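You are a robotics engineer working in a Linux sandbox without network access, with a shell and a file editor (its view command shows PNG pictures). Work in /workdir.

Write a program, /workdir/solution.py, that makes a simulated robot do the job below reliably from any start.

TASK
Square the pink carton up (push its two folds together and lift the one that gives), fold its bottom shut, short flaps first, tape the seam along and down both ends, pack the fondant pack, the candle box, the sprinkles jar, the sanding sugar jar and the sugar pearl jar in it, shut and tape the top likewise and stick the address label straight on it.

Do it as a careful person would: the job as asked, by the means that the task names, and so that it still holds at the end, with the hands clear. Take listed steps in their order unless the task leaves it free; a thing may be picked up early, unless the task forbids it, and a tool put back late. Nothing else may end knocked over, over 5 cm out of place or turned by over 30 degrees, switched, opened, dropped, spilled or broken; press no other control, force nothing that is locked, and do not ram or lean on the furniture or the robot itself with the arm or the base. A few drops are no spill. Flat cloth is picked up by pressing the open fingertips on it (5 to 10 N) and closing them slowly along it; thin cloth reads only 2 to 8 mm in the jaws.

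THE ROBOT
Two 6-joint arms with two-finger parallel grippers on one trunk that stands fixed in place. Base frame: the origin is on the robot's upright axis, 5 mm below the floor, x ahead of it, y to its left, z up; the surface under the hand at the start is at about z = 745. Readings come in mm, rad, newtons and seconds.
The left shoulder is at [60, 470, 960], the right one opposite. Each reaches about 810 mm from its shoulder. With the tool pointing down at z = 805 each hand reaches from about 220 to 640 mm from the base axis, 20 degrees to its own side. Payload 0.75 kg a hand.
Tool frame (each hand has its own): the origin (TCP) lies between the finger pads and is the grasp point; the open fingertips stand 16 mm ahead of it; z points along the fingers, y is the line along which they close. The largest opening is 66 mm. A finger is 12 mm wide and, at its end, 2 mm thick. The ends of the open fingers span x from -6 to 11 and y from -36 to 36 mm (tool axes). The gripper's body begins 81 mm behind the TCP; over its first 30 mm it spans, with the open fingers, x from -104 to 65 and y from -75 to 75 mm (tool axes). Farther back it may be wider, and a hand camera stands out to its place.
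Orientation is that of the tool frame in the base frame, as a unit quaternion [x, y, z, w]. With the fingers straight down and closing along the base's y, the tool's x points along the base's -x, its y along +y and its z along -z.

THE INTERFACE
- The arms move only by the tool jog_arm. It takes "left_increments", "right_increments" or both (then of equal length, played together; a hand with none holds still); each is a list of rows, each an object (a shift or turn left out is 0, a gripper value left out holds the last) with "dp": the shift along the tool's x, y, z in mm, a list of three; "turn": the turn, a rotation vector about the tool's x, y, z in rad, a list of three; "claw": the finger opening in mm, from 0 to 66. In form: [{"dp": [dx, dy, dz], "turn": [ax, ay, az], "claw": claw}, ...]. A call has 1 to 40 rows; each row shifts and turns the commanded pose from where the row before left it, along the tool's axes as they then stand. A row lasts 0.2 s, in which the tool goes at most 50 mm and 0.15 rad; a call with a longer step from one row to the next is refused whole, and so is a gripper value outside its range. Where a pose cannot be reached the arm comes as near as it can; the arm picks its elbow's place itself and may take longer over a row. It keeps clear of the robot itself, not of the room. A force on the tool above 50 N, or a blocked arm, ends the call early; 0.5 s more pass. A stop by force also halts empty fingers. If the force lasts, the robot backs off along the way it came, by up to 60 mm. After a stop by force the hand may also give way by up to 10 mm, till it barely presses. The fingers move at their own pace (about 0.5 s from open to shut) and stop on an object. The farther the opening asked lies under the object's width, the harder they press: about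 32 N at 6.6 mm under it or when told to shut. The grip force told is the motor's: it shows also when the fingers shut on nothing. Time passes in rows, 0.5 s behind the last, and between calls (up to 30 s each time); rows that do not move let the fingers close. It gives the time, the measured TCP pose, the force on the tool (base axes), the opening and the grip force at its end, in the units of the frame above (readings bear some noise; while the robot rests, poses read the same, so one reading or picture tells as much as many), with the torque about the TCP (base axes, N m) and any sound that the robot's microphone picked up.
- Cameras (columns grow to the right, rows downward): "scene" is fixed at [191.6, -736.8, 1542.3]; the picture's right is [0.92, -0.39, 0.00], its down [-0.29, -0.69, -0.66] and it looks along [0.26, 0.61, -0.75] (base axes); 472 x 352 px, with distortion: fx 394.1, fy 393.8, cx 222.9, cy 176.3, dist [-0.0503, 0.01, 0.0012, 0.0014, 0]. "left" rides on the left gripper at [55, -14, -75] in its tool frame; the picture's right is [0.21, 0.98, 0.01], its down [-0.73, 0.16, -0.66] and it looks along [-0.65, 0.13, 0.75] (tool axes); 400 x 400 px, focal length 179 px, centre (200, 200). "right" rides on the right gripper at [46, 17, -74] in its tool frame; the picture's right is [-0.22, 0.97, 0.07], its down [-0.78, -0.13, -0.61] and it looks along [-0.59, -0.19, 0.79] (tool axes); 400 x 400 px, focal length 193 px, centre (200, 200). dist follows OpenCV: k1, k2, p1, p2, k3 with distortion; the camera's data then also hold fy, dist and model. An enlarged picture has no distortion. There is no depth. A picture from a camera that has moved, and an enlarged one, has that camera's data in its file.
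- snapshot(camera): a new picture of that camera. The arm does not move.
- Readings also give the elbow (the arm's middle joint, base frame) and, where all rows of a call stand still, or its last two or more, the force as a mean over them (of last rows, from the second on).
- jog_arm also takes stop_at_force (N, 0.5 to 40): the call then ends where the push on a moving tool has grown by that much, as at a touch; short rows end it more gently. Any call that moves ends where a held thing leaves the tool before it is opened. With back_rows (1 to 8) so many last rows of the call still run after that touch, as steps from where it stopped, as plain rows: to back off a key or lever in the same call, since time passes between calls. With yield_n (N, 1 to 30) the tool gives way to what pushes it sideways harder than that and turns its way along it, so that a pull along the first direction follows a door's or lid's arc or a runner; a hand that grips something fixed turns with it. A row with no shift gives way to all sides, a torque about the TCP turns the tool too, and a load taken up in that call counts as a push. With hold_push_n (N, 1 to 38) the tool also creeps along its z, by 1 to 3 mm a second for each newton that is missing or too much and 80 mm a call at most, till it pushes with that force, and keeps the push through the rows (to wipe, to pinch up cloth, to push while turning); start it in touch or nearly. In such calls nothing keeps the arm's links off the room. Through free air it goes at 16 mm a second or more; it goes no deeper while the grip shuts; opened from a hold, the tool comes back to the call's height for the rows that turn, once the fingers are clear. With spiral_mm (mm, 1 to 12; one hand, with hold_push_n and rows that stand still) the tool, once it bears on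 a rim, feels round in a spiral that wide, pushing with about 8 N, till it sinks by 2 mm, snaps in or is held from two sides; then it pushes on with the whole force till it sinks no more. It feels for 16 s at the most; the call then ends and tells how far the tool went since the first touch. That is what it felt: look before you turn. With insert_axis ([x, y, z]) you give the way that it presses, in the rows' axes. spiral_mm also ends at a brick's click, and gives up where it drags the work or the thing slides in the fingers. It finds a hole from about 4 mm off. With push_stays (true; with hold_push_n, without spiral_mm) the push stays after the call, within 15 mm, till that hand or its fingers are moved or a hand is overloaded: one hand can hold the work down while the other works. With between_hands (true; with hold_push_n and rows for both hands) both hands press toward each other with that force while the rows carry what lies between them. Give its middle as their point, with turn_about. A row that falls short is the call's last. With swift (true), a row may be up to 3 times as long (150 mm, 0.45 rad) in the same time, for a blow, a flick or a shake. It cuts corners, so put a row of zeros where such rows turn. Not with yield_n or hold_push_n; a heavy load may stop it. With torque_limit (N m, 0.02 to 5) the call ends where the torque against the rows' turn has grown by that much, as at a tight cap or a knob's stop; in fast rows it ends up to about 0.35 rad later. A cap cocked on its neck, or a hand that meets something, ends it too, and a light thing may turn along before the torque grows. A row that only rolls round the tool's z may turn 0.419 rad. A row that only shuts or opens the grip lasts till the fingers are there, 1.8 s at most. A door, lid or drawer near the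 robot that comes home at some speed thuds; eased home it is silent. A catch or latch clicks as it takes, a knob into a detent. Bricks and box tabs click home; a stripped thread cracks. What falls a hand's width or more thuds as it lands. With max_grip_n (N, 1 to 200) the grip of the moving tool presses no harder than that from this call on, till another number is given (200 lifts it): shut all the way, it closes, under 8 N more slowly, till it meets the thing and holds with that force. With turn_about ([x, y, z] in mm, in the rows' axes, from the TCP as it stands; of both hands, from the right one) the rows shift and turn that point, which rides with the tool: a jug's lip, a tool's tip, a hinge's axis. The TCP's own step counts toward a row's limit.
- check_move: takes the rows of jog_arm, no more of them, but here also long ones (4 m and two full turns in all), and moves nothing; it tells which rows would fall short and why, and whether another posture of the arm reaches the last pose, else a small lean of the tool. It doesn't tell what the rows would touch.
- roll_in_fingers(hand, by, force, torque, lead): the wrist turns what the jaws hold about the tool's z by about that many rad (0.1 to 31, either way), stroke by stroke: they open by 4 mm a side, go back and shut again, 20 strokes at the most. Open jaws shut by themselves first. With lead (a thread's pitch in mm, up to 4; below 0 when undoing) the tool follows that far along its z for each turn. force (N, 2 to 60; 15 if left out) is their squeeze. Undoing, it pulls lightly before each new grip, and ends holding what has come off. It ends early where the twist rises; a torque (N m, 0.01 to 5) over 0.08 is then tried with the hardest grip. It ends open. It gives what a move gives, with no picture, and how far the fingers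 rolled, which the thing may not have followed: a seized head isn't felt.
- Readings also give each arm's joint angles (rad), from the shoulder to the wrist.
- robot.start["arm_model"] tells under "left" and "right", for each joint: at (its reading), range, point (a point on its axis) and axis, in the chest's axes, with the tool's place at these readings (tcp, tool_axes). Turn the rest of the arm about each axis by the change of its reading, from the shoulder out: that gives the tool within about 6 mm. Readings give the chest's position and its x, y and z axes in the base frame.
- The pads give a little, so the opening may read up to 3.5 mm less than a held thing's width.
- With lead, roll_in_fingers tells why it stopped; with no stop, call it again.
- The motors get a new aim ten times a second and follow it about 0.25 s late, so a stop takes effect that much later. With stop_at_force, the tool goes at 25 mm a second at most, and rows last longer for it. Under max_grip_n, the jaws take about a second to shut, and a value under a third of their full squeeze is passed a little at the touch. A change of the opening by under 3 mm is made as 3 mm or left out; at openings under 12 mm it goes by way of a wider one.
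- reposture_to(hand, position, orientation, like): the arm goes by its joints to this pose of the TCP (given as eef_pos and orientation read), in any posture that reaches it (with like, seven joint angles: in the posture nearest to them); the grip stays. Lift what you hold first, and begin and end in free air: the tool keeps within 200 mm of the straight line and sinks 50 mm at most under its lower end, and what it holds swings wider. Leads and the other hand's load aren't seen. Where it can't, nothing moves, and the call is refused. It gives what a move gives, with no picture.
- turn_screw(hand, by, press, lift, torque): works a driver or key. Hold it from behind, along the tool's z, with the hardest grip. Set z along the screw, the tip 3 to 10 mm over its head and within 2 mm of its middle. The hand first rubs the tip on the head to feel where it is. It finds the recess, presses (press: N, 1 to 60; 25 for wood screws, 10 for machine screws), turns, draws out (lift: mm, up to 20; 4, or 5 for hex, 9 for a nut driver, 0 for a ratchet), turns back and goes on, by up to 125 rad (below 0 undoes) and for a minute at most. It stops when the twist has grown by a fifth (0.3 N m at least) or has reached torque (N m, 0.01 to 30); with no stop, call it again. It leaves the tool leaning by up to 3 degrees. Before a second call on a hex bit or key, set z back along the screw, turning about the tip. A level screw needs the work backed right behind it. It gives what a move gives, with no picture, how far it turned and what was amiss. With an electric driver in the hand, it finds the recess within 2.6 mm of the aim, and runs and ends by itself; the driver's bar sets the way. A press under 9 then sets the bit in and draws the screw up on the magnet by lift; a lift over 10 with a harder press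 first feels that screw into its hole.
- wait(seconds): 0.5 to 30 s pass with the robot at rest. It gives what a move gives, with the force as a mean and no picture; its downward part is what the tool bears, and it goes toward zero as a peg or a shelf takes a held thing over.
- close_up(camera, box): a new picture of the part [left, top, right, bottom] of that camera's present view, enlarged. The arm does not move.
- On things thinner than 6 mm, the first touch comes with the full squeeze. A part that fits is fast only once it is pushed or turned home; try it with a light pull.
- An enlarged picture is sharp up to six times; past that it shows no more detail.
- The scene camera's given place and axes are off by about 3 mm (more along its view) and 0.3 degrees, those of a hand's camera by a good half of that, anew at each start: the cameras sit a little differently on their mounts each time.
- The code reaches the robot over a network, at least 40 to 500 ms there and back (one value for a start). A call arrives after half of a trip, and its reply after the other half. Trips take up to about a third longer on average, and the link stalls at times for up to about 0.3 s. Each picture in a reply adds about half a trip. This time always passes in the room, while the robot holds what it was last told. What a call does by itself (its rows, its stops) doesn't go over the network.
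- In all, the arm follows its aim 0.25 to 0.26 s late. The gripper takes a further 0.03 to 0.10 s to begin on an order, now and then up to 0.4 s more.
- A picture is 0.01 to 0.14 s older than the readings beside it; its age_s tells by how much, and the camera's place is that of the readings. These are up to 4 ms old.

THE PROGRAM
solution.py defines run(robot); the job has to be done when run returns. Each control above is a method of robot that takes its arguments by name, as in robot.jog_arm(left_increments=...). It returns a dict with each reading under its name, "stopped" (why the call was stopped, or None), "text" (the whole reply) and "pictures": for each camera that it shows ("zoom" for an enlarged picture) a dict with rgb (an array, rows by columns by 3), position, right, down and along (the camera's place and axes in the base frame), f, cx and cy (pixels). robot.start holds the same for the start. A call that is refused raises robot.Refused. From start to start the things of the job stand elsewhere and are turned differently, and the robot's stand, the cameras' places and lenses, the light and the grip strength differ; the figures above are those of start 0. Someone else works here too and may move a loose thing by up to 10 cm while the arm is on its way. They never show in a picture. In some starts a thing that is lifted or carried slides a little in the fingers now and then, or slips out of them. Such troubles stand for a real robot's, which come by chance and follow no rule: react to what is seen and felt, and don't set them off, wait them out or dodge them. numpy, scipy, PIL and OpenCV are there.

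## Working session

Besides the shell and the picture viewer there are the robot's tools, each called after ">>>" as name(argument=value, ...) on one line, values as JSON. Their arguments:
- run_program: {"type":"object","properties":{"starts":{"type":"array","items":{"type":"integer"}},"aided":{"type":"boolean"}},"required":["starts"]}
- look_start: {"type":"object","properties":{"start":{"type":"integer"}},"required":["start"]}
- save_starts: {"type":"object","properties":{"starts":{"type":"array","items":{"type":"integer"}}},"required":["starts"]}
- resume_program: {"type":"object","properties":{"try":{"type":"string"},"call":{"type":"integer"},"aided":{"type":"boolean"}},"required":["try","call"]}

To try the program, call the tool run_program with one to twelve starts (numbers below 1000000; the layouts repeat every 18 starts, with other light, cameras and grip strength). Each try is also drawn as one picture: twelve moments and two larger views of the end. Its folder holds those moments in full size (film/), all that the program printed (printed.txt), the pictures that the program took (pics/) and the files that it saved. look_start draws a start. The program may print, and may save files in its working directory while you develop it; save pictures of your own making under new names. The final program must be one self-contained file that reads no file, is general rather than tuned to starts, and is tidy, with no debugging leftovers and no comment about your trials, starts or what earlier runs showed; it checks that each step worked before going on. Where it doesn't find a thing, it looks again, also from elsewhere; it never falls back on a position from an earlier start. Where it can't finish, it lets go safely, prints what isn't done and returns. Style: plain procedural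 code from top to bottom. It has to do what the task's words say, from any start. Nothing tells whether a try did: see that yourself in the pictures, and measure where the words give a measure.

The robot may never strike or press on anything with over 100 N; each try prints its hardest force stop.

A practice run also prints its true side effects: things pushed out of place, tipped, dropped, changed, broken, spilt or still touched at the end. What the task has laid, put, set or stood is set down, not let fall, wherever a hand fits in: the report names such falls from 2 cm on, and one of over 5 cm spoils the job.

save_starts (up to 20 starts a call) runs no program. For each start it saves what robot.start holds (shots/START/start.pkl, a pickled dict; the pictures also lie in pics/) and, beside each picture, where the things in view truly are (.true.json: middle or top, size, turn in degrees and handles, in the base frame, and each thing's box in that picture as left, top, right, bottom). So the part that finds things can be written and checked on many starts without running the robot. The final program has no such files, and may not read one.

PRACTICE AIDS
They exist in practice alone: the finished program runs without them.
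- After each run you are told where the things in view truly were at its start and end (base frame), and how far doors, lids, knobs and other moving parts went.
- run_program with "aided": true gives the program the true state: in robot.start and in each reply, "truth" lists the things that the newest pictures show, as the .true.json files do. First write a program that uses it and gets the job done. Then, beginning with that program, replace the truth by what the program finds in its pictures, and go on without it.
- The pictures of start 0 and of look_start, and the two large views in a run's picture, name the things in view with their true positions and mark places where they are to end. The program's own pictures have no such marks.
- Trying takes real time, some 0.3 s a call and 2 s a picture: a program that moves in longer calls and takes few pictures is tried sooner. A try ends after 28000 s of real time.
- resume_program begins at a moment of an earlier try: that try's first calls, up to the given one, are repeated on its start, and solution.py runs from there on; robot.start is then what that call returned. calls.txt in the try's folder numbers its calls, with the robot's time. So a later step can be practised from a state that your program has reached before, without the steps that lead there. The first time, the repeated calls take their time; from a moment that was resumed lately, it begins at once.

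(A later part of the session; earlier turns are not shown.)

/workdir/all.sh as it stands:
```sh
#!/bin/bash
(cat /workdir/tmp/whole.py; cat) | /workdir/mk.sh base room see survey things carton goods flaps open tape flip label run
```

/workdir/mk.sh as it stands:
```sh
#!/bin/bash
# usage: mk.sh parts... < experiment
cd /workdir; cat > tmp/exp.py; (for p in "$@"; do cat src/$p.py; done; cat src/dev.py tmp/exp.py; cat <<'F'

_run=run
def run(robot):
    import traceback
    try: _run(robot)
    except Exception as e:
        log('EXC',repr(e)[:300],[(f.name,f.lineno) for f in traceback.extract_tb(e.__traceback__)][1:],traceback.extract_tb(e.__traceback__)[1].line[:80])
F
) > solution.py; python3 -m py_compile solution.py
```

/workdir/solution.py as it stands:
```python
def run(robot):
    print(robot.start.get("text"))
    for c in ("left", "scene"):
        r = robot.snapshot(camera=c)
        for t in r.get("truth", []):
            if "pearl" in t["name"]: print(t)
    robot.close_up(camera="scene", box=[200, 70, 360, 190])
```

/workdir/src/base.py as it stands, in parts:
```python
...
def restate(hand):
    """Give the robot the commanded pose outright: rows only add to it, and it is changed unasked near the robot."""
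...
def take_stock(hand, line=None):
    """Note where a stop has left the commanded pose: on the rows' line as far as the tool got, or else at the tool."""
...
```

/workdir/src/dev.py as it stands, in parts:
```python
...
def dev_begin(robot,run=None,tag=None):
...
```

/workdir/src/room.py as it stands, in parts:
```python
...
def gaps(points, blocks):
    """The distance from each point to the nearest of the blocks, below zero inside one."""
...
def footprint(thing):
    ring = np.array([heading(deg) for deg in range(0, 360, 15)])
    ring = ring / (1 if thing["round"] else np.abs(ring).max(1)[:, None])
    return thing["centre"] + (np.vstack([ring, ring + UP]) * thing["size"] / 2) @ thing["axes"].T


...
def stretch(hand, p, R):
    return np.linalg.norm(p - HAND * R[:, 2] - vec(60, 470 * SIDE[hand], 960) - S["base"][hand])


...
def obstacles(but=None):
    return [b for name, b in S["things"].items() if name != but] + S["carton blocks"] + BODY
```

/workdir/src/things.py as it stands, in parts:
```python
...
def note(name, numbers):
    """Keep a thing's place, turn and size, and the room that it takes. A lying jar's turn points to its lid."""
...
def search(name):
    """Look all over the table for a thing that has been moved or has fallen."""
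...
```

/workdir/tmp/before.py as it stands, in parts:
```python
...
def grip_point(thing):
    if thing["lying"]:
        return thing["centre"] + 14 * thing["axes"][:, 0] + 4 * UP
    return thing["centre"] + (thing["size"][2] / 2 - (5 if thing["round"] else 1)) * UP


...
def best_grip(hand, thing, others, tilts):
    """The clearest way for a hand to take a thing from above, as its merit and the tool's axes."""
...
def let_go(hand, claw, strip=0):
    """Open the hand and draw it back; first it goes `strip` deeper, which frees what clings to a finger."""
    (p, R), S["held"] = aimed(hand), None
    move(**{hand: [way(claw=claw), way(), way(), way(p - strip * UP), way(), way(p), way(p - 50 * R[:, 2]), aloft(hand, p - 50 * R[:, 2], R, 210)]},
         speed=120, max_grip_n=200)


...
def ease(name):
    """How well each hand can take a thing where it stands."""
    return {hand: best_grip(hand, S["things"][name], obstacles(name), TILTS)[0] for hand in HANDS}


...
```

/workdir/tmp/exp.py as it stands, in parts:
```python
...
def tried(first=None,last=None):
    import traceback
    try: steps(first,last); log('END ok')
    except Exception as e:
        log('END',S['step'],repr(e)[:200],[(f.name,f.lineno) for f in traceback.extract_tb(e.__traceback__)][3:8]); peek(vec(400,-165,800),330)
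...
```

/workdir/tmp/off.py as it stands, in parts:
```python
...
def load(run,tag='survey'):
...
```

View /workdir/tmp/a.png

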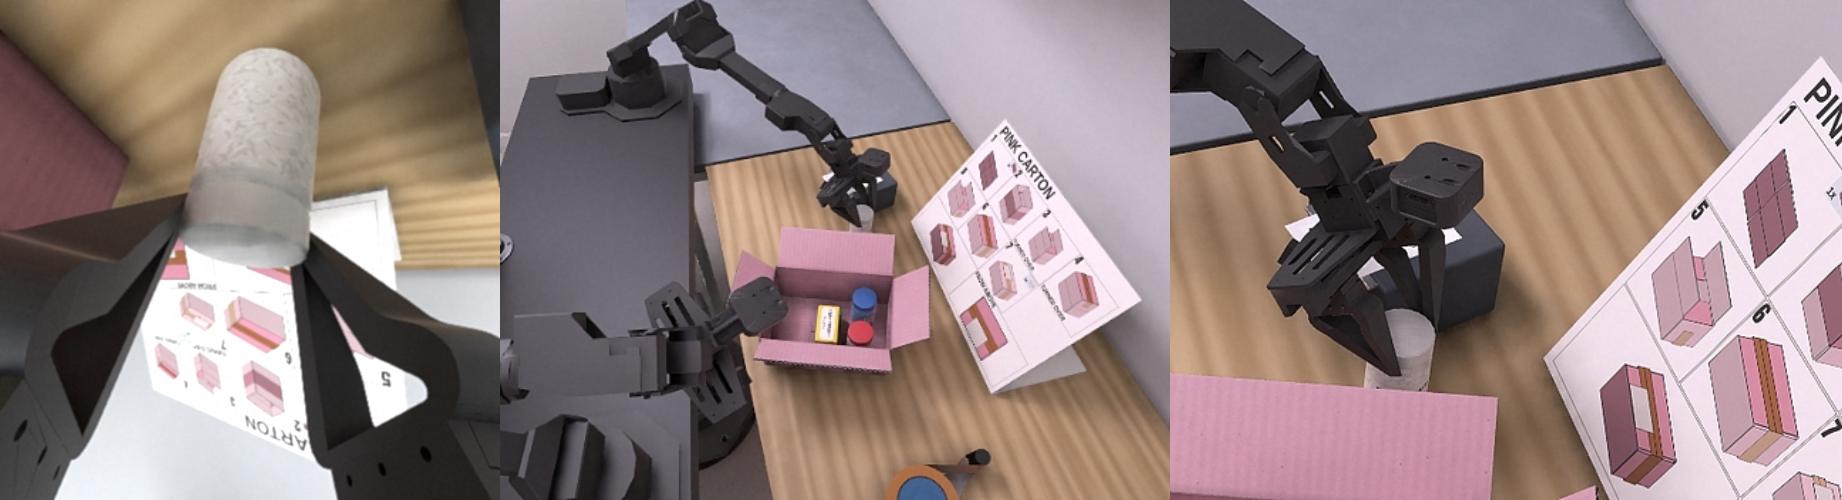

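>>> resume_program(try="191_start219", call=505, aided=true)

```text
start 219: the program ran to its end; ended at 938 s after 3 calls; force stops 0; side effects: order pearls was dropped, not set down; sugar pearl jar was let fall 14 cm into its place; picture: runs/193_start219/film.png
truly, at the start (base frame, mm): pink carton middle [387.0, -174.0, 737.0], turned -60.0 degrees; fondant pack middle [299.0, 43.0, 752.0], turned 70.0 degrees; pink carton inside top [348.0, -196.0, 814.0], turned -60.0 degrees; candle box middle [336.0, 198.0, 748.0], turned -94.0 degrees; sprinkles jar middle [394.0, 181.0, 772.0], turned 176.0 degrees; sanding sugar jar middle [403.0, 18.0, 772.0], turned 20.0 degrees; sugar pearl jar middle [532.0, -29.0, 772.0], turned 3.0 degrees; address label middle [538.0, 110.0, 811.0], turned -71.0 degrees; label feeder middle [562.0, 119.0, 773.0], turned -71.0 degrees; pink carton left bottom flap middle [296.0, -186.0, 744.0], turned to 0.0 degrees (shut 90.0, open 0.0); pink carton left wall middle [369.0, -143.0, 744.0], turned to 2.0 degrees (shut 90.0, open 0.0); pink carton front bottom flap middle [310.0, -218.0, 737.0], turned to 0.0 degrees (shut 90.0, open 0.0); pink carton left top flap middle [443.0, -101.0, 744.0], turned to 0.0 degrees (shut 90.0, open 0.0); pink carton front top flap middle [464.0, -129.0, 737.0], turned to 0.0 degrees (shut 90.0, open 0.0); pink carton back bottom flap middle [385.0, -348.0, 747.0], turned to 0.0 degrees (shut 90.0, open 0.0); pink carton back wall middle [462.0, -304.0, 747.0], turned to 178.0 degrees (shut 90.0, open 0.0)
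truly, at the end (base frame, mm): pink carton middle [403.0, -302.0, 788.0], turned 165.0 degrees; fondant pack middle [423.0, -234.0, 755.0], turned 76.0 degrees; pink carton inside top [423.0, -228.0, 743.0], turned 165.0 degrees; candle box middle [420.0, -239.0, 784.0], turned -104.0 degrees; sprinkles jar middle [473.0, -275.0, 779.0], turned -133.0 degrees; sanding sugar jar middle [495.0, -207.0, 779.0], turned 52.0 degrees; sugar pearl jar middle [587.0, -39.0, 758.0], turned 69.0 degrees; address label middle [538.0, 110.0, 811.0], turned -71.0 degrees; pink carton back top flap middle [455.0, -125.0, 861.0], turned to -55.2 degrees (shut 90.0, open 0.0); pink carton front top flap middle [395.0, -331.0, 863.0], turned to -51.4 degrees (shut 90.0, open 0.0); pink carton back wall middle [447.0, -155.0, 788.0], turned to 88.2 degrees (shut 90.0, open 0.0); label feeder middle [562.0, 119.0, 773.0], turned -71.0 degrees; pink carton right top flap middle [290.0, -192.0, 860.0], turned to -48.0 degrees (shut 90.0, open 0.0); pink carton left top flap middle [559.0, -265.0, 861.0], turned to -45.9 degrees (shut 90.0, open 0.0); pink carton left wall middle [533.0, -257.0, 788.0], turned to 91.8 degrees (shut 90.0, open 0.0); pink carton back bottom flap middle [437.0, -192.0, 738.0], turned to 90.1 degrees (shut 90.0, open 0.0)
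truly, parts that move: pink carton left bottom flap turns from 90 (shut) to 0 (open) degrees: 0 at the start, 0 to 89.8 on the way, 89.8 at the end; pink carton left wall turns from 90 (shut) to 0 (open) degrees: 2 at the start, 2 to 91.8 on the way, 91.8 at the end; pink carton front bottom flap turns from 90 (shut) to 0 (open) degrees: 0 at the start, 0 to 0 on the way, 0 at the end; pink carton left top flap turns from 90 (shut) to 0 (open) degrees: 0 at the start, -45.9 to 0 on the way, -45.9 at the end; pink carton front top flap turns from 90 (shut) to 0 (open) degrees: 0 at the start, -51.4 to 0 on the way, -51.4 at the end; pink carton back bottom flap turns from 90 (shut) to 0 (open) degrees: 0 at the start, 0 to 90.1 on the way, 90.1 at the end; pink carton back wall turns from 90 (shut) to 0 (open) degrees: 178 at the start, 88.2 to 178 on the way, 88.2 at the end; pink carton back top flap turns from 90 (shut) to 0 (open) degrees: -55.2 at the start, -55.2 to -55.2 on the way, -55.2 at the end
time: 936.4
left_eef_pos: [521.6, -15.1, 986.3]
left_orientation: [0.334, 0.888, -0.144, 0.282]
left_wrist_force: [-1.2, 2.4, -0.4]
left_moment: [-0.07, 0.04, -0.04]
left_gripper_width: 15.1
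left_grip_force: 0.2
left_joint angles: [0.805, 0.761, 0.0, 0.777, 0.023, 0.962, 0.079]
left_elbow: [233.0, 290.2, 1136.0]
right_eef_pos: [255.1, -379.6, 1041.1]
right_orientation: [-0.196, 0.942, 0.237, 0.136]
right_wrist_force: [1.7, 0.7, 1.6]
right_moment: [-0.06, 0.08, 0.04]
right_gripper_width: 66.0
right_grip_force: 0.1
right_joint angles: [-0.059, -0.656, 0.0, 2.304, 0.545, 1.374, -0.546]
right_elbow: [-76.0, -461.9, 1233.9]
left joints allow a turn about the tool's z of: [3.142, -2.967]
chest position: [0.2, 0.1, 960.1]
chest axes: [[1.0, 0.0, 0.0], [0.0, 1.0, 0.0], [0.0, 0.0, 1.0]]
heard: thud
stopped in row 4 (left hand): the held thing left the tool; the commanded pose is now the measured one
{'name': 'sugar pearl jar', 'centre': [587.0, -39.0, 758.0], 'size': [46.0, 46.0, 72.0], 'yaw': 69.0, 'tilt': 90, 'foot_top_z': [729.0, 788.0]}
{'name': 'sugar pearl jar', 'centre': [587.0, -39.0, 758.0], 'size': [46.0, 46.0, 72.0], 'yaw': 69.0, 'tilt': 90, 'foot_top_z': [729.0, 788.0]}
```

```bash
cd /workdir && cp tmp/sol191.py solution.py; cat tmp/off.py; ls runs/*/rec.pkl | wc -l; cat > tmp/gs.py <<'E'
import pickle,glob,numpy as np,re
from scipy.spatial.transform import Rotation as Ro
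rows=[]
for f in sorted(glob.glob('/workdir/runs/*/rec.pkl'),key=lambda f:int(f.split('/')[-2].split('_')[0])):
    run=f.split('/')[-2]
    if int(run.split('_')[0])<130: continue
    recs=[]
    with open(f,'rb') as h:
        try:
            while True: recs.append(pickle.load(h))
        except Exception: pass
    cur=None
    for n,name,k,d,_ in recs:
        g=k.get('max_grip_n')
        if g in (15,9,6) and name=='jog_arm':
            hs=[h for h in ('left','right') if d[h+'_grip_force']>2 and 20<d[h+'_gripper_width']<64]
            if len(hs)==1:
                h=hs[0]; R=Ro.from_quat(d[h+'_orientation']).as_matrix()
                cur=dict(run=run,n=n,g=g,hand=h,tilt=round(np.degrees(np.arccos(-R[2,2]))),w=d[h+'_gripper_width'],lost=None,z=d[h+'_eef_pos'][2]); rows.append(cur)
        elif g==200: cur=None
        elif cur and d.get('stopped') and 'left the tool' in d['stopped']:
            cur['lost']=n-cur['n']; cur['st']=d['stopped'][:22]; cur=None
pickle.dump(rows,open('/workdir/tmp/gs.pkl','wb'))
for g in (15,9,6):
    for lo,hi in ((0,12),(12,28),(28,60)):
        r=[x for x in rows if x['g']==g and lo<=x['tilt']<hi]
        print(g,lo,hi,len(r),sum(x['lost'] is not None for x in r))
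for x in rows:
    if x['lost']: print(x)
E
python3 tmp/gs.py
```

```text
import sys,os,pickle,json,glob
os.chdir('/workdir/tmp')
P="base room see survey things carton goods flaps open tape flip label run dev".split()
exec(''.join(open(f'/workdir/src/{p}.py').read() for p in P))
log=print
def load(run,tag='survey'):
    n,st,tr=pickle.load(open(f'/workdir/runs/{run}/state_{tag}.pkl','rb')); S.update(st); TR.update(tr)
    class Rb: n=0
    S['robot']=Rb
    global MNT
    MNT={}
    with open(f'/workdir/runs/{run}/rec.pkl','rb') as f:
        while len(MNT)<2:
            r=pickle.load(f)
            if 'left_eef_pos' in r[3]: rd=r[3]
            for c,p in r[3]['pics'].items():
                if c in HANDS:
                    A=Rotation.from_quat(rd[c+'_orientation']).as_matrix()
                    MNT[c]=A.T@(np.array(p['position'])-rd[c+'_eef_pos']),A.T@np.column_stack([p[k] for k in('right','down','along')])
def pic(run,n):
    f=glob.glob(f'/workdir/runs/{run}/pics/{n:03d}_*.png')[0]; c=f.split('_')[-1][:-4]; p=json.load(open(f[:-3]+'json')); p['rgb']=cv2.imread(f)[:,:,::-1].copy()
    if c in HANDS:
        A=Rotation.from_matrix(np.column_stack([p[k] for k in('right','down','along')])@MNT[c][1].T); t=np.array(p['position'])-A.as_matrix()@MNT[c][0]
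        q=posture(c,way(t+S['base'][c],A.as_matrix()))
        S['reading']=dict(S['reading'],**{c+'_eef_pos':t,c+'_orientation':A.as_quat(),c+'_joint angles':np.insert(q,2,0)})
    return as_view(c,p)
323
15 0 12 513 6
15 12 28 61 1
15 28 60 43 1
9 0 12 109 2
9 12 28 20 5
9 28 60 6 0
6 0 12 144 2
6 12 28 35 0
6 28 60 10 1
{'run': '131_start8', 'n': 433, 'g': 15, 'hand': 'left', 'tilt': 3, 'w': 45.5, 'lost': 2, 'z': 810.1, 'st': 'stopped in row 4 (left'}
{'run': '139_start35', 'n': 330, 'g': 9, 'hand': 'right', 'tilt': 1, 'w': 45.2, 'lost': 1, 'z': 758.2, 'st': 'stopped in row 3 (righ'}
{'run': '146_start71', 'n': 352, 'g': 9, 'hand': 'right', 'tilt': 2, 'w': 45.1, 'lost': 1, 'z': 757.0, 'st': 'stopped in row 3 (righ'}
{'run': '146_start71', 'n': 461, 'g': 6, 'hand': 'right', 'tilt': 2, 'w': 40.9, 'lost': 1, 'z': 750.5, 'st': 'stopped in row 3 (righ'}
{'run': '148_start73', 'n': 809, 'g': 15, 'hand': 'left', 'tilt': 7, 'w': 43.2, 'lost': 5, 'z': 782.9, 'st': 'stopped in row 5 (left'}
{'run': '148_start87', 'n': 73, 'g': 15, 'hand': 'right', 'tilt': 21, 'w': 40.8, 'lost': 3, 'z': 800.2, 'st': 'stopped in row 7 (righ'}
{'run': '150_start111', 'n': 62, 'g': 15, 'hand': 'left', 'tilt': 2, 'w': 44.1, 'lost': 1, 'z': 799.3, 'st': 'stopped in row 3 (left'}
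{'run': '150_start109', 'n': 350, 'g': 9, 'hand': 'left', 'tilt': 15, 'w': 50.2, 'lost': 1, 'z': 768.0, 'st': 'stopped in row 3 (left'}
{'run': '150_start109', 'n': 380, 'g': 9, 'hand': 'left', 'tilt': 15, 'w': 49.9, 'lost': 1, 'z': 769.1, 'st': 'stopped in row 3 (left'}
{'run': '150_start109', 'n': 409, 'g': 9, 'hand': 'left', 'tilt': 16, 'w': 49.9, 'lost': 1, 'z': 769.4, 'st': 'stopped in row 3 (left'}
{'run': '150_start109', 'n': 440, 'g': 9, 'hand': 'left', 'tilt': 16, 'w': 49.7, 'lost': 1, 'z': 770.1, 'st': 'stopped in row 3 (left'}
{'run': '150_start109', 'n': 526, 'g': 9, 'hand': 'left', 'tilt': 16, 'w': 49.9, 'lost': 1, 'z': 769.3, 'st': 'stopped in row 3 (left'}
{'run': '155_start103', 'n': 589, 'g': 15, 'hand': 'left', 'tilt': 35, 'w': 42.6, 'lost': 1, 'z': 758.6, 'st': 'stopped in row 3 (left'}
{'run': '171_start110', 'n': 61, 'g': 6, 'hand': 'left', 'tilt': 3, 'w': 41.6, 'lost': 3, 'z': 761.6, 'st': 'stopped in row 1 (left'}
{'run': '183_start179', 'n': 435, 'g': 15, 'hand': 'right', 'tilt': 2, 'w': 42.6, 'lost': 2, 'z': 787.6, 'st': 'stopped in row 1 (righ'}
{'run': '183_start179', 'n': 485, 'g': 15, 'hand': 'left', 'tilt': 4, 'w': 42.9, 'lost': 1, 'z': 797.0, 'st': 'stopped in row 3 (left'}
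{'run': '183_start178', 'n': 366, 'g': 6, 'hand': 'left', 'tilt': 47, 'w': 47.6, 'lost': 1, 'z': 772.9, 'st': 'stopped in row 3 (left'}
{'run': '183_start175', 'n': 505, 'g': 15, 'hand': 'right', 'tilt': 3, 'w': 43.0, 'lost': 1, 'z': 799.8, 'st': 'stopped in row 3 (righ'}
```

```bash
cd /workdir && ls -d runs/18[3-8]_start* | tr '\n' ' '; python3 -c "print([s for s in range(0,230) if s%18==219%18])"; grep -n "def reaches" -B32 -A22 src/base.py; grep -n "FARTHEST" src/*.py; sed -n '/^def search(/,$p' src/things.py
```

```text
runs/183_start167 runs/183_start171 runs/183_start172 runs/183_start173 runs/183_start174 runs/183_start175 runs/183_start176 runs/183_start177 runs/183_start178 runs/183_start179 runs/183_start185 runs/183_start203 runs/184_start156 runs/184_start174 runs/184_start192 runs/185_start174 runs/186_start192 runs/187_start156 runs/187_start174 runs/187_start192 runs/188_start173 runs/188_start174 runs/188_start175 runs/188_start176 [3, 21, 39, 57, 75, 93, 111, 129, 147, 165, 183, 201, 219]
src/things.py:6:FARTHEST = 740          # from the robot's axis: neither hand takes up the goods or the label beyond this
src/things.py:138:        allowed &= (gaps(grid + 55 * UP, [S["things"]["leaflet"]]) > 25) & (np.linalg.norm(grid[..., :2], axis=2) < FARTHEST)
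def search(name):
    """Look all over the table for a thing that has been moved or has fallen."""
    travel(**{hand: aloft(hand, *aimed(hand), 250) for hand in HANDS})
    stand_back()
    for hand in ("right",) if name == "gun" else HANDS:
        views = []
        for x, y in ((300, 330), (420, 200), (260, 40), (380, 60)):
            place = vec(x, SIDE[hand] * y - 170 * (hand == "right"), S["table"])
            travel(**{hand: onto(hand, looking(place + 330 * UP, place + (100, 0, 0), 0))})
            views.append(snap(hand))
        stand_back([hand])
        if seek(name, views + [snap("scene")], 2000, sides(name)):
            S["found"] = name
            return
    raise Failed(f"the {name} is not to be seen")


def find_table(views):
    """Note the table's tint, and which points of the plan lie on the table."""
    grid, plans = plan_grid(S["table"]), []
    S["wood"], S["bright"] = {}, {}
    for camera in S["pink"]:
        own = [view for view in views if view["camera"] == camera]
        seen = np.vstack([sample(np.dstack([view["tint"], view["light"], pink(view)]), project(view, grid[45:110:2, 60:270:2]))
                          for view in own])
        S["wood"][camera], S["bright"][camera] = np.median(seen[seen[..., 3] < 0.3][:, :2], 0), np.median(seen[seen[..., 3] > 0.7][:, 2])
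        plans += [sample(pink(view) + likeness(view, S["wood"][camera], (0.07, 0.12)), project(view, grid)) for view in own]
    bare = np.nansum(plans, 0) / (np.isfinite(plans).sum(0) + 0.5) > 0.45
    _, labels, stats, _ = cv2.connectedComponentsWithStats(swollen(~swollen(~bare, 3), 3).astype(np.uint8))
    top = np.zeros(bare.shape, np.uint8)
    cv2.fillConvexPoly(top, cv2.convexHull(cv2.findNonZero(np.uint8(labels == 1 + stats[1:, 4].argmax()))), 1)
    S["top"] = top > 0
    S["edge"] = grid[S["top"] & (np.abs(grid[..., 1] - WORK_Y) < 30)][:, 0].min()


def on_table(points):
    """How far the points lie inside the table's edge."""
    inside = 4 * cv2.distanceTransform(np.uint8(S["top"]), cv2.DIST_L2, 5)
    return np.nan_to_num(sample(inside, (points[None, :, 1::-1] - plan_grid(0)[0, 0, 1::-1]) / 4)[0])


def survey():
    """Calibrate, and find the things on the table; if one is not found, look round again from higher up."""
    for higher in (0, 15, 30):
        begin(S["robot"], S["reading"])
        views, S["flat"] = calibrate(look_round(higher))
        for hand in HANDS:
            S["aim"][hand] = S["aim"][hand] + S["offset"][hand]
            S["command"][hand] = S["command"][hand][0] + S["base"][hand], S["command"][hand][1]
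        find_table(views)
        S.update({"seen": {}, "things": {}, "carton blocks": []})
        inside, around = agreement(views, [pink(view) for view in views], flat_faces(*S["flat"], S["table"]))
        log('calibration', round(inside, 2), round(around, 2))
        missing = "carton" if inside - around < 0.4 else next((name for name in KINDS if not seek(name, views)), None)
        if not missing:
            return choose_work_place(175)
    raise Failed(f"the {missing} is not to be seen")
```

```bash
cd /workdir && cat src/room.py src/run.py tmp/whole.py
```

```text
# ---------------------------------------------------------------- room for the hands

def block(centre, axes, size, round=False):
    return dict(centre=np.array(centre, float), axes=axes, size=np.array(size, float), round=round)


PLATFORM = block((0, 0, 783), np.eye(3), (356, 1200, 100))      # that the arms stand on
BODY = [PLATFORM] + [block((60, 470 * side, 880), np.eye(3), (226, 226, 110), True) for side in SIDE.values()]


def gaps(points, blocks):
    """The distance from each point to the nearest of the blocks, below zero inside one."""
    least = np.full(points.shape[:-1], 1000.0)
    for b in blocks:
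        local = np.abs((points - b["centre"]) @ b["axes"])
        if b["round"]:
            local[..., 0], local[..., 1] = np.hypot(local[..., 0], local[..., 1]), 0
        out = local - b["size"] / 2
        least = np.minimum(least, np.linalg.norm(np.maximum(out, 0), axis=-1) + np.minimum(out.max(-1), 0))
    return least


def lattice(*spans):
    return np.stack(np.meshgrid(*[np.linspace(*span) for span in spans]), -1).reshape(-1, len(spans))


def footprint(thing):
    ring = np.array([heading(deg) for deg in range(0, 360, 15)])
    ring = ring / (1 if thing["round"] else np.abs(ring).max(1)[:, None])
    return thing["centre"] + (np.vstack([ring, ring + UP]) * thing["size"] / 2) @ thing["axes"].T


FINGERS = lattice((-1, 1, 3), (-1, 1, 2), (0, 1, 7)).T
GRIPPER = np.vstack([lattice((-25, 25, 2), (-75, 75, 9), (-111, -81, 3)), lattice((40, 65, 2), (-30, 30, 4), (-100, -70, 3)),
                     lattice((-111, -60, 4), (-21, 21, 3), (-140, -96, 3)), lattice((-35, 35, 3), (-35, 35, 3), (-200, -120, 4))])


def hand_points(p, R, claw):
    u, v, t = FINGERS
    fingers = np.column_stack([u * (7 + 23 * t), v * (claw / 2 + 2 + 19 * np.minimum(1.8 * t, 1)), TIP - 97 * t])
    return p + np.vstack([fingers, GRIPPER]) @ R.T


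def stretch(hand, p, R):
    return np.linalg.norm(p - HAND * R[:, 2] - vec(60, 470 * SIDE[hand], 960) - S["base"][hand])


def reaches(hand, *path, most=592):
    """Whether the arm gets along a path with room in its joints, its elbow and its wrist never straight."""
    if max(stretch(hand, w["p"], w["R"]) for w in path) > most:
        return False
    try:
        steps = course(hand, *path)
    except Failed:
        return False
    return joint_room(steps) > 0.08 and steps[:, 4].min() > 0.2


def obstacles(but=None):
    return [b for name, b in S["things"].items() if name != but] + S["carton blocks"] + BODY


# ---------------------------------------------------------------- the job

def retreat():
    """Ease off, set down what is held where it was taken from, and draw both hands back."""
    name, holder, p, R = S["held"] or (None,) * 4
    for hand in HANDS:
        take_stock(hand)
        restate(hand)
    for hand in HANDS:
        here, axes = aimed(hand)
        claw = None if hand == holder else min(opening(hand) + 30, 66)
        back = here + 10 * UP - (0 if hand == holder else 20) * axes[:, 2]
        try:
            move(**{hand: [way(claw=claw), way(back), aloft(hand, back, axes, 280 + 150 * (hand == holder and name == "gun"))]}, speed=80)
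        except Failed:
            restate(hand)
    stand_back([hand for hand in HANDS if hand != holder])
    if S.pop("gun fell", False):
        recover_gun()
    elif name == "gun":
        return_gun()
    elif name:
        put(holder, name, [p], R, 240)
    stand_back()


def attempt(step, tries):
    """Do a step, anew after a mishap."""
    for left in reversed(range(tries)):
        try:
            return step()
        except Exception as why:
            log('RETRY', step.__name__, repr(why)[:200], where(why)); peek(vec(400, -165, 800), 330)
            if "work" in S:
                retreat()
            if not left:
                raise


# Each step, and how often it may be tried.
STEPS = (("finding the things", survey, 1), ("squaring the carton up", open_carton, 3), ("standing it on end", stand_on_end, 3),
         ("folding its bottom", shut_end, 4), ("taping its bottom", tape_end, 1), ("turning it over", turn_over, 1),
         ("opening its top", open_top, 3), ("packing the goods", pack, 3), ("folding its top", shut_end, 4),
         ("taping its top", tape_end, 1), ("sticking the label on", stick_label, 1))


def run(robot):
    S.update(robot=robot, reading=robot.start)
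    for i, (_, step, tries) in enumerate(STEPS):
        try:
            attempt(step, tries)
        except Exception as why:
            print(f"Stopped: {why}. Not done: {', '.join(name for name, _, _ in STEPS[i:])}.")
            return
    print("The carton is packed, taped and labelled.")
def s_survey(): survey(); gauge()
DSTEPS=[('survey',s_survey,1),('square',open_carton,3),('stood',stand_on_end,3),('bshut',shut_end,4),('btape',tape_end,1),
 ('flip',turn_over,1),('splay',open_top,3),('pack',pack,3),('tshut',shut_end,4),('ttape',tape_end,1),('label',stick_label,1)]
def steps(first=None,last=None):
    N=[s[0] for s in DSTEPS]; S.setdefault('held',None); S.setdefault('astray',set())
    for k,f,n in DSTEPS[N.index(first) if first else 0:N.index(last)+1 if last else None]: S['step']=k; attempt(f,n); mark(k)
def tried(first=None,last=None):
    import traceback
    try: steps(first,last); log('END ok')
    except Exception as e:
        log('END',S['step'],repr(e)[:200],[(f.name,f.lineno) for f in traceback.extract_tb(e.__traceback__)][3:8]); peek(vec(400,-165,800),330)
```

```bash
cd /workdir && ls runs/*_start{111,129,147,165}/state_{splay,blue}.pkl 2>/dev/null; cat > tmp/t2.py <<'E'
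exec(open('/workdir/tmp/off.py').read())
run=sorted(glob.glob('/workdir/runs/*_start1[246][975]/state_blue.pkl'))
run=[r for r in run if int(r.split('start')[1].split('/')[0])%18==3][-1].split('/')[-2]; print(run)
load(run,'blue')
print({k:v.round() for k,v in S['seen'].items()},S['gauge'],S['standing'])
for lid in (69,249):
    note('white jar',vec(587+S['gauge'][0],-39+S['gauge'][1],lid,72,46,46))
    print(lid,ease('white jar'))
    for h in HANDS:
        m,R=best_grip(h,S['things']['white jar'],obstacles('white jar'),TILTS)
        if R is not None: print(h,m,R.round(2).tolist(),stretch(h,grip_point(S['things']['white jar']),R))
# map of graspability of a lying jar
for y in range(200,-460,-60):
    s=''
    for x in range(260,700,40):
        r=[]
        for yaw in range(0,180,30):
            note('white jar',vec(x,y,yaw,72,46,46))
            if gaps(footprint(S['things']['white jar']),obstacles('white jar')).min()<0: r.append('.'); continue
            m=max(ease('white jar').values()); r.append('X' if m<-900 else 'b' if m<-15 else 'o')
        s+=''.join(r)+' '
    print('%4d'%y,s,flush=True)
E
time python3 tmp/t2.py
```

```text
runs/150_start111/state_blue.pkl
runs/150_start111/state_splay.pkl
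runs/159_start129/state_blue.pkl
runs/159_start129/state_splay.pkl
159_start129
{'leaflet': array([ 696., -187.,    4.,   40.,  420.,    2.]), 'label': array([539., 110.,  18., 114.,  76.,  75.]), 'gun': array([ 447., -694.,   55.,  128.,   20.,   43.]), 'fondant pack': array([306.,  44.,  75.,  76.,  46.,  32.]), 'candle box': array([307.,  43.,  77.,  74.,  39.,  26.]), 'red jar': array([305.,  42.,  60.,  44.,  44.,  72.]), 'blue jar': array([306.,  42.,  60.,  44.,  44.,  71.]), 'white jar': array([533., -30., -90.,  46.,  46.,  72.])} [0.6 0.3 1.1] [ 414.5 -225.9  -13.5   88.6  -48.8  -48.9  -46.9  -51.3]
69 {'left': -1000, 'right': np.float64(-24.945766085659134)}
right -24.945766085659134 [[-0.48, -0.73, 0.48], [-0.52, 0.68, 0.52], [-0.71, 0.0, -0.71]] 558.8944996640474
249 {'left': -1000, 'right': np.float64(-13.054397999401605)}
right -13.054397999401605 [[-0.29, -0.93, 0.21], [-0.76, 0.36, 0.54], [-0.57, 0.0, -0.82]] 576.932633310084
 200 oooooo oooooo oooooo oooooo oooooo oooooo oo.... ...... ...... ...... obXooo 
 140 oooooo oooooo oooooo oooooo oooooo ...... ...... ...... ...... ...... ...Xb. 
  80 oooooo oooooo oooooo oooooo oooooo ...... ...... ...... ...... ...... ...... 
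  20 oooooo oooooo oooooo oooooo oooooo oooooo ...... ...... bX.... XXXXXb ...... 
 -40 oooooo oooooo oooooo oooooo oooooo oooooo oooooo oooboo boobXX XXXXXX ...... 
-100 oooooo ooo... b..... o....o oooooo oooooo oooooo oooooo ooobXo bobXXX ...... 
-160 oooooo ...... ...... ...... ...... ...... ...... ...... bb.bob obobXb ...X.. 
-220 ..bo.. ...... ...... ...... ...... ...... ...... ...... oboobo oooooo ...b.. 
-280 ...bo. ...... ...... ...... ...... ...... ...... ...... oooooo oooooo ...b.. 
-340 oooooo oooooo oooooo o....o b..... ...... ...... .ooo.. oooooo oooooo o..oo. 
-400 oooooo oooooo oooooo oooooo oooooo oooooo oooooo oooooo oooooo oooooo oooooo 
real	0m32.408s
user	0m32.507s
sys	0m0.060s
```

```bash
cd /workdir && echo "def run(robot): dev_begin(robot); tried()" | ./all.sh
```

```text
(no output)
```

>>> run_program(starts=[219,225,211], aided=true)

```text
start 219: the program ran to its end; ended at 1275 s after 680 calls; force stops 0; side effects: none; picture: runs/194_start219/film.png
truly, at the start (base frame, mm): pink carton middle [387.0, -174.0, 737.0], turned -60.0 degrees; fondant pack middle [299.0, 43.0, 752.0], turned 70.0 degrees; pink carton inside top [348.0, -196.0, 814.0], turned -60.0 degrees; candle box middle [336.0, 198.0, 748.0], turned -94.0 degrees; sprinkles jar middle [394.0, 181.0, 772.0], turned 176.0 degrees; sanding sugar jar middle [403.0, 18.0, 772.0], turned 20.0 degrees; sugar pearl jar middle [532.0, -29.0, 772.0], turned 3.0 degrees; address label middle [538.0, 110.0, 811.0], turned -71.0 degrees; label feeder middle [562.0, 119.0, 773.0], turned -71.0 degrees; pink carton left bottom flap middle [296.0, -186.0, 744.0], turned to 0.0 degrees (shut 90.0, open 0.0); pink carton left wall middle [369.0, -143.0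, 744.0], turned to 2.0 degrees (shut 90.0, open 0.0); pink carton front bottom flap middle [310.0, -218.0, 737.0], turned to 0.0 degrees (shut 90.0, open 0.0); pink carton left top flap middle [443.0, -101.0, 744.0], turned to 0.0 degrees (shut 90.0, open 0.0); pink carton front top flap middle [464.0, -129.0, 737.0], turned to 0.0 degrees (shut 90.0, open 0.0); pink carton back bottom flap middle [385.0, -348.0, 747.0], turned to 0.0 degrees (shut 90.0, open 0.0); pink carton back wall middle [462.0, -304.0, 747.0], turned to 178.0 degrees (shut 90.0, open 0.0)
truly, at the end (base frame, mm): pink carton middle [394.0, -244.0, 788.0], turned 167.0 degrees; address label middle [423.0, -170.0, 841.0], turned -105.0 degrees; pink carton front top flap middle [403.0, -207.0, 839.0], turned to 90.2 degrees (shut 90.0, open 0.0); pink carton right top flap middle [342.0, -155.0, 835.0], turned to 90.0 degrees (shut 90.0, open 0.0); pink carton back top flap middle [426.0, -133.0, 839.0], turned to 90.3 degrees (shut 90.0, open 0.0); pink carton back wall middle [434.0, -96.0, 788.0], turned to 88.1 degrees (shut 90.0, open 0.0); label feeder middle [562.0, 119.0, 773.0], turned -71.0 degrees; pink carton right wall middle [306.0, -144.0, 788.0], turned to 91.9 degrees (shut 90.0, open 0.0); pink carton left top flap middle [486.0, -186.0, 835.0], turned to 90.0 degrees (shut 90.0, open 0.0); pink carton left wall middle [523.0, -195.0, 788.0], turned to 91.9 degrees (shut 90.0, open 0.0); blue tape gun middle [497.0, -590.0, 765.0], turned 52.0 degrees
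truly, parts that move: pink carton left bottom flap turns from 90 (shut) to 0 (open) degrees: 0 at the start, -0.1 to 105 on the way, 89.7 at the end; pink carton left wall turns from 90 (shut) to 0 (open) degrees: 2 at the start, 2 to 135 on the way, 91.9 at the end; pink carton front bottom flap turns from 90 (shut) to 0 (open) degrees: 0 at the start, -0.5 to 90.3 on the way, 90 at the end; pink carton left top flap turns from 90 (shut) to 0 (open) degrees: 0 at the start, -91.5 to 104.4 on the way, 90 at the end; pink carton front top flap turns from 90 (shut) to 0 (open) degrees: 0 at the start, -101.5 to 90.3 on the way, 90.2 at the end; pink carton back bottom flap turns from 90 (shut) to 0 (open) degrees: 0 at the start, -0.2 to 90.4 on the way, 90 at the end; pink carton back wall turns from 90 (shut) to 0 (open) degrees: 178 at the start, 45 to 178 on the way, 88.1 at the end; pink carton back top flap turns from 90 (shut) to 0 (open) degrees: 0 at the start, -110.8 to 90.3 on the way, 90.3 at the end

start 225: the program ran to its end; ended at 1436 s after 686 calls; force stops 0; side effects: none; picture: runs/194_start225/film.png
truly, at the start (base frame, mm): pink carton middle [425.0, -63.0, 740.0], turned -88.0 degrees; fondant pack middle [375.0, 172.0, 755.0], turned -84.0 degrees; pink carton inside top [380.0, -64.0, 817.0], turned -88.0 degrees; candle box middle [498.0, 151.0, 751.0], turned 51.0 degrees; sprinkles jar middle [570.0, 39.0, 773.0], turned 97.0 degrees; sanding sugar jar middle [391.0, 341.0, 773.0], turned 51.0 degrees; sugar pearl jar middle [522.0, 279.0, 773.0], turned 36.0 degrees; address label middle [623.0, 199.0, 814.0], turned -99.0 degrees; pink carton left bottom flap middle [339.0, -31.0, 747.0], turned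 to 0.0 degrees (shut 90.0, open 0.0); pink carton front bottom flap middle [336.0, -66.0, 740.0], turned to 0.0 degrees (shut 90.0, open 0.0); pink carton back bottom flap middle [341.0, -216.0, 750.0], turned to 0.0 degrees (shut 90.0, open 0.0); pink carton left wall middle [423.0, -28.0, 747.0], turned to 2.0 degrees (shut 90.0, open 0.0); pink carton back wall middle [430.0, -213.0, 750.0], turned to 178.0 degrees (shut 90.0, open 0.0); pink carton left top flap middle [508.0, -25.0, 747.0], turned to 0.0 degrees (shut 90.0, open 0.0); pink carton front top flap middle [513.0, -60.0, 740.0], turned to 0.0 degrees (shut 90.0, open 0.0); label feeder middle [648.0, 195.0, 776.0], turned -99.0 degrees
truly, at the end (base frame, mm): pink carton middle [407.0, -243.0, 791.0], turned 163.0 degrees; address label middle [447.0, -157.0, 844.0], turned -106.0 degrees; pink carton front top flap middle [418.0, -207.0, 842.0], turned to 90.2 degrees (shut 90.0, open 0.0); pink carton right top flap middle [361.0, -151.0, 838.0], turned to 90.0 degrees (shut 90.0, open 0.0); pink carton back top flap middle [446.0, -135.0, 842.0], turned to 90.3 degrees (shut 90.0, open 0.0); pink carton back wall middle [457.0, -98.0, 791.0], turned to 87.6 degrees (shut 90.0, open 0.0); pink carton right wall middle [325.0, -138.0, 791.0], turned to 92.4 degrees (shut 90.0, open 0.0); pink carton left top flap middle [503.0, -190.0, 838.0], turned to 90.0 degrees (shut 90.0, open 0.0); label feeder middle [648.0, 195.0, 776.0], turned -99.0 degrees; pink carton left wall middle [540.0, -203.0, 791.0], turned to 92.4 degrees (shut 90.0, open 0.0); blue tape gun middle [560.0, -459.0, 768.0], turned -18.0 degrees
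truly, parts that move: pink carton left bottom flap turns from 90 (shut) to 0 (open) degrees: 0 at the start, -2.4 to 105.3 on the way, 89.7 at the end; pink carton front bottom flap turns from 90 (shut) to 0 (open) degrees: 0 at the start, -0.2 to 90.3 on the way, 90 at the end; pink carton back bottom flap turns from 90 (shut) to 0 (open) degrees: 0 at the start, -0.9 to 90.3 on the way, 90 at the end; pink carton left wall turns from 90 (shut) to 0 (open) degrees: 2 at the start, 2 to 135 on the way, 92.4 at the end; pink carton back wall turns from 90 (shut) to 0 (open) degrees: 178 at the start, 45 to 178 on the way, 87.6 at the end; pink carton left top flap turns from 90 (shut) to 0 (open) degrees: 0 at the start, -93.7 to 106.9 on the way, 90 at the end; pink carton front top flap turns from 90 (shut) to 0 (open) degrees: 0 at the start, -98.9 to 90.3 on the way, 90.2 at the end; pink carton back top flap turns from 90 (shut) to 0 (open) degrees: 0 at the start, -109.6 to 90.3 on the way, 90.3 at the end

start 211: the program ran to its end; ended at 1207 s after 662 calls; force stops 0; side effects: none; picture: runs/194_start211/film.png
truly, at the start (base frame, mm): fondant pack middle [323.0, 158.0, 751.0], turned 14.0 degrees; pink carton inside top [478.0, -229.0, 813.0], turned -85.0 degrees; candle box middle [331.0, -73.0, 748.0], turned 103.0 degrees; sprinkles jar middle [430.0, -16.0, 772.0], turned -144.0 degrees; sanding sugar jar middle [472.0, 183.0, 772.0], turned 99.0 degrees; sugar pearl jar middle [385.0, 69.0, 772.0], turned -135.0 degrees; address label middle [540.0, 48.0, 810.0], turned -82.0 degrees; label feeder middle [566.0, 52.0, 772.0], turned -82.0 degrees; pink carton left bottom flap middle [435.0, -197.0, 743.0], turned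 to 0.0 degrees (shut 90.0, open 0.0); pink carton front bottom flap middle [434.0, -233.0, 737.0], turned to 0.0 degrees (shut 90.0, open 0.0); pink carton back bottom flap middle [446.0, -382.0, 746.0], turned to 0.0 degrees (shut 90.0, open 0.0); pink carton left wall middle [520.0, -190.0, 743.0], turned to 2.0 degrees (shut 90.0, open 0.0); pink carton right bottom flap middle [453.0, -417.0, 739.0], turned to -0.0 degrees (shut 90.0, open 0.0); pink carton back wall middle [535.0, -375.0, 746.0], turned to 178.0 degrees (shut 90.0, open 0.0); pink carton right wall middle [538.0, -410.0, 739.0], turned to 2.0 degrees (shut 90.0, open 0.0); pink carton left top flap middle [604.0, -183.0, 743.0], turned to 0.0 degrees (shut 90.0, open 0.0)
truly, at the end (base frame, mm): pink carton middle [411.0, -230.0, 787.0], turned 171.0 degrees; address label middle [433.0, -153.0, 840.0], turned -100.0 degrees; pink carton front top flap middle [417.0, -192.0, 838.0], turned to 90.2 degrees (shut 90.0, open 0.0); pink carton right top flap middle [353.0, -145.0, 834.0], turned to 90.0 degrees (shut 90.0, open 0.0); pink carton back top flap middle [434.0, -117.0, 838.0], turned to 90.3 degrees (shut 90.0, open 0.0); pink carton back wall middle [440.0, -79.0, 787.0], turned to 87.8 degrees (shut 90.0, open 0.0); pink carton right wall middle [315.0, -137.0, 787.0], turned to 92.2 degrees (shut 90.0, open 0.0); label feeder middle [566.0, 52.0, 772.0], turned -82.0 degrees; pink carton left top flap middle [499.0, -164.0, 834.0], turned to 90.0 degrees (shut 90.0, open 0.0); pink carton right bottom flap middle [353.0, -145.0, 740.0], turned to 89.7 degrees (shut 90.0, open 0.0); pink carton left wall middle [536.0, -171.0, 787.0], turned to 92.2 degrees (shut 90.0, open 0.0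)
truly, parts that move: pink carton left bottom flap turns from 90 (shut) to 0 (open) degrees: 0 at the start, -0.4 to 105.1 on the way, 89.7 at the end; pink carton front bottom flap turns from 90 (shut) to 0 (open) degrees: 0 at the start, -0.4 to 90.3 on the way, 90 at the end; pink carton back bottom flap turns from 90 (shut) to 0 (open) degrees: 0 at the start, -3.7 to 90.3 on the way, 90 at the end; pink carton left wall turns from 90 (shut) to 0 (open) degrees: 2 at the start, 2 to 135 on the way, 92.2 at the end; pink carton right bottom flap turns from 90 (shut) to 0 (open) degrees: -0 at the start, -0 to 154 on the way, 89.7 at the end; pink carton back wall turns from 90 (shut) to 0 (open) degrees: 178 at the start, 45 to 178 on the way, 87.8 at the end; pink carton right wall turns from 90 (shut) to 0 (open) degrees: 2 at the start, 2 to 135 on the way, 92.2 at the end; pink carton left top flap turns from 90 (shut) to 0 (open) degrees: 0 at the start, -96.5 to 102.8 on the way, 90 at the end
```

```bash
cd /workdir && cp tmp/sol191.py solution.py; grep -E "RETRY|END" runs/194*/log.txt | cut -c1-220; grep -E "white jar" runs/194_start219/log.txt | cut -c1-200; cat > tmp/gs2.py <<'E'
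import pickle,glob,numpy as np,re
from scipy.spatial.transform import Rotation as Ro
np.set_printoptions(precision=1,suppress=True,linewidth=200)
TN={'fondant pack':'fondant pack','candle box':'candle box','red jar':'sprinkles jar','blue jar':'sanding sugar jar','white jar':'sugar pearl jar'}
rows=[]
for f in sorted(glob.glob('/workdir/runs/*/rec.pkl'),key=lambda f:int(f.split('/')[-2].split('_')[0])):
    run=f.split('/')[-2]
    if int(run.split('_')[0])<150: continue
    try: g=pickle.load(open(f[:-7]+'state_survey.pkl','rb'))[1]['gauge']
    except Exception: continue
    G={int(m[1]):m for m in re.finditer(r'\[(\d+)\] grip (\w+ \w+) t=\S+ \| (\w) p\[(.*?)\] e\[(.*?)\]',open(f[:-7]+'log.txt').read())}
    T={}
    with open(f,'rb') as h:
        try:
            while True:
                n,name,k,d,_=pickle.load(h)
                for t in d.get('truth') or []: T[t['name']]=t
                if n in G:
                    m=G[n]; t=T[TN[m[2]]]; hand={'l':'left','r':'right'}[m[3]]; R=Ro.from_quat(d[hand+'_orientation']).as_matrix()
                    p=np.array(m[4].split(),float)+.5; e=np.array(m[5].split(),float); c=np.array([*t['centre'][:2],t['foot_top_z'][1]])+g
                    fw=R[:,2]*(1,1,0); fw/=np.linalg.norm(fw)
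                    if t['tilt']<20: rows.append((run,n,m[2],hand,round(np.degrees(np.arccos(-R[2,2]))),(p-c)@fw,(p-c)[2],e@fw,e[2]))
        except EOFError: pass
for jar in (1,0):
  for lo,hi in ((0,12),(12,28),(28,60)):
    r=np.array([x[5:] for x in rows if ('jar' in x[2])==jar and lo<=x[4]<hi]); print(jar,lo,hi,len(r),r.mean(0),r.std(0),r.min(0),r.max(0))
for x in rows:
    if x[4]>28 and 'jar' in x[2]: print(*x[:5],np.array(x[5:]))
E
python3 tmp/gs2.py
```

```text
runs/194_start211/log.txt:END ok
runs/194_start219/log.txt:END ok
runs/194_start225/log.txt:END ok
[500] seen white jar [534. -27. -90.] err [ 0.2 -0.5  0. ] sc 0.70 [0.2 0.2] jar 0.55 0.00
[504] grip white jar t=917.5 | l p[536 -25 801] e[ 3  2 -1] F[-2  2  2] M[1 1 0] w44.7
shift white jar left 87 [312.9  -3.8 802.7]
[519] seen white jar [313.   1. -90.] err [ 0.4 -0.4  0. ] sc 0.77 [0.1 0.1] jar 0.93 0.01
[522] grip white jar t=947.3 | r p[313  -1 797] e[ 0 -2 -4] F[2 3 2] M[-3  2  0] w44.4
1 0 12 145 [-0.7 -8.2  0.2 -3.1] [7.5 2.5 1.6 2.2] [-67.7 -14.1  -5.   -8. ] [6.3 1.  5.  6. ]
1 12 28 26 [ 1.8 -4.3  2.5  0.5] [1.8 1.1 1.1 1.1] [-1.  -6.7  0.1 -2. ] [ 5.8 -2.6  5.1  3. ]
1 28 60 13 [ 1.6 -4.1  1.5  0.5] [2.9 1.8 1.4 2.3] [-3.1 -6.6 -0.1 -1. ] [7.1 1.3 5.6 8. ]
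0 0 12 94 [ 1.5 -1.8  0.5 -1.2] [17.2  4.   3.2  3.8] [-83.1  -7.7  -5.   -7. ] [91.5 14.6 16.3 15. ]
0 12 28 30 [ 0.5 -0.9  1.   0.6] [3.4 3.3 2.3 2.8] [-8.  -5.8 -6.9 -4. ] [ 8.8  8.6  3.9 10. ]
0 28 60 7 [ 1.9 -1.9  0.7  0. ] [3.5 2.8 0.9 1.9] [-2.7 -5.5 -0.6 -3. ] [6.5 2.5 2.2 2. ]
150_start111 588 white jar left 37 [ 1.5 -6.6  1.4 -1. ]
159_start129 500 white jar left 37 [ 4.  -4.6  1.4 -1. ]
171_start149 83 red jar left 47 [ 1.6 -3.7  0.2  1. ]
179_start167 75 red jar left 47 [ 5.2 -4.9  1.9  0. ]
183_start173 62 red jar left 35 [-3.1 -3.7  1.4  0. ]
183_start173 458 blue jar right 34 [7.1 1.3 5.6 8. ]
183_start171 74 red jar left 36 [-1.1 -4.   2.1  0. ]
183_start185 75 red jar left 47 [ 2.3 -4.5  0.6  0. ]
183_start167 76 red jar left 47 [ 3.8 -5.7  1.  -1. ]
183_start203 75 red jar left 47 [ 1.4 -5.4 -0.1 -1. ]
188_start173 69 red jar left 35 [-3.1 -4.4  0.7  0. ]
194_start225 423 red jar left 36 [ 0.9 -2.8  2.8  2. ]
194_start219 504 white jar left 36 [ 0.6 -4.5  0.6 -1. ]
```

```bash
cd /workdir && cat > tmp/r219.py <<'E'
def run(robot):
    dev_begin(robot,'194_start219','blue'); S['robot'].n=505
    for h in HANDS: take_stock(h); restate(h)
    let_go('left',66)
    search('white jar'); log(S['seen']['white jar'],ease('white jar'))
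    tried('pack','pack')
E
./all.sh < tmp/r219.py
```

```text
(no output)
```

>>> resume_program(try="191_start219", call=505, aided=true)

```text
start 219: the program ran to its end; ended at 1055 s after 89 calls; force stops 0; side effects: order pearls was dropped, not set down; sugar pearl jar was let fall 14 cm into its place; picture: runs/195_start219/film.png
truly, at the start (base frame, mm): pink carton middle [387.0, -174.0, 737.0], turned -60.0 degrees; fondant pack middle [299.0, 43.0, 752.0], turned 70.0 degrees; pink carton inside top [348.0, -196.0, 814.0], turned -60.0 degrees; candle box middle [336.0, 198.0, 748.0], turned -94.0 degrees; sprinkles jar middle [394.0, 181.0, 772.0], turned 176.0 degrees; sanding sugar jar middle [403.0, 18.0, 772.0], turned 20.0 degrees; sugar pearl jar middle [532.0, -29.0, 772.0], turned 3.0 degrees; address label middle [538.0, 110.0, 811.0], turned -71.0 degrees; label feeder middle [562.0, 119.0, 773.0], turned -71.0 degrees; pink carton left bottom flap middle [296.0, -186.0, 744.0], turned to 0.0 degrees (shut 90.0, open 0.0); pink carton left wall middle [369.0, -143.0, 744.0], turned to 2.0 degrees (shut 90.0, open 0.0); pink carton front bottom flap middle [310.0, -218.0, 737.0], turned to 0.0 degrees (shut 90.0, open 0.0); pink carton left top flap middle [443.0, -101.0, 744.0], turned to 0.0 degrees (shut 90.0, open 0.0); pink carton front top flap middle [464.0, -129.0, 737.0], turned to 0.0 degrees (shut 90.0, open 0.0); pink carton back bottom flap middle [385.0, -348.0, 747.0], turned to 0.0 degrees (shut 90.0, open 0.0); pink carton back wall middle [462.0, -304.0, 747.0], turned to 178.0 degrees (shut 90.0, open 0.0)
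truly, at the end (base frame, mm): pink carton middle [403.0, -302.0, 788.0], turned 165.0 degrees; fondant pack middle [423.0, -234.0, 755.0], turned 76.0 degrees; pink carton inside top [423.0, -228.0, 743.0], turned 165.0 degrees; candle box middle [420.0, -239.0, 784.0], turned -104.0 degrees; sprinkles jar middle [473.0, -275.0, 779.0], turned -133.0 degrees; sanding sugar jar middle [495.0, -207.0, 779.0], turned 52.0 degrees; sugar pearl jar middle [587.0, -39.0, 758.0], turned 69.0 degrees; address label middle [538.0, 110.0, 811.0], turned -71.0 degrees; pink carton front top flap middle [395.0, -331.0, 863.0], turned to -51.4 degrees (shut 90.0, open 0.0); pink carton right top flap middle [290.0, -192.0, 860.0], turned to -48.0 degrees (shut 90.0, open 0.0); pink carton right wall middle [317.0, -200.0, 788.0], turned to 91.8 degrees (shut 90.0, open 0.0); pink carton right bottom flap middle [353.0, -211.0, 741.0], turned to 89.8 degrees (shut 90.0, open 0.0); pink carton front bottom flap middle [413.0, -265.0, 737.0], turned to 90.1 degrees (shut 90.0, open 0.0); pink carton left top flap middle [559.0, -265.0, 861.0], turned to -45.9 degrees (shut 90.0, open 0.0); pink carton back top flap middle [455.0, -125.0, 861.0], turned to -55.2 degrees (shut 90.0, open 0.0); label feeder middle [562.0, 119.0, 773.0], turned -71.0 degrees
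truly, parts that move: pink carton left bottom flap turns from 90 (shut) to 0 (open) degrees: 0 at the start, 0 to 89.8 on the way, 89.8 at the end; pink carton left wall turns from 90 (shut) to 0 (open) degrees: 2 at the start, 2 to 91.8 on the way, 91.8 at the end; pink carton front bottom flap turns from 90 (shut) to 0 (open) degrees: 0 at the start, 0 to 90.1 on the way, 90.1 at the end; pink carton left top flap turns from 90 (shut) to 0 (open) degrees: 0 at the start, -45.9 to 0 on the way, -45.9 at the end; pink carton front top flap turns from 90 (shut) to 0 (open) degrees: 0 at the start, -51.4 to 0 on the way, -51.4 at the end; pink carton back bottom flap turns from 90 (shut) to 0 (open) degrees: 0 at the start, 0 to 90.1 on the way, 90.1 at the end; pink carton back wall turns from 90 (shut) to 0 (open) degrees: 178 at the start, 88.2 to 178 on the way, 88.2 at the end; pink carton back top flap turns from 90 (shut) to 0 (open) degrees: -55.2 at the start, -55.2 to -55.2 on the way, -55.2 at the end
```

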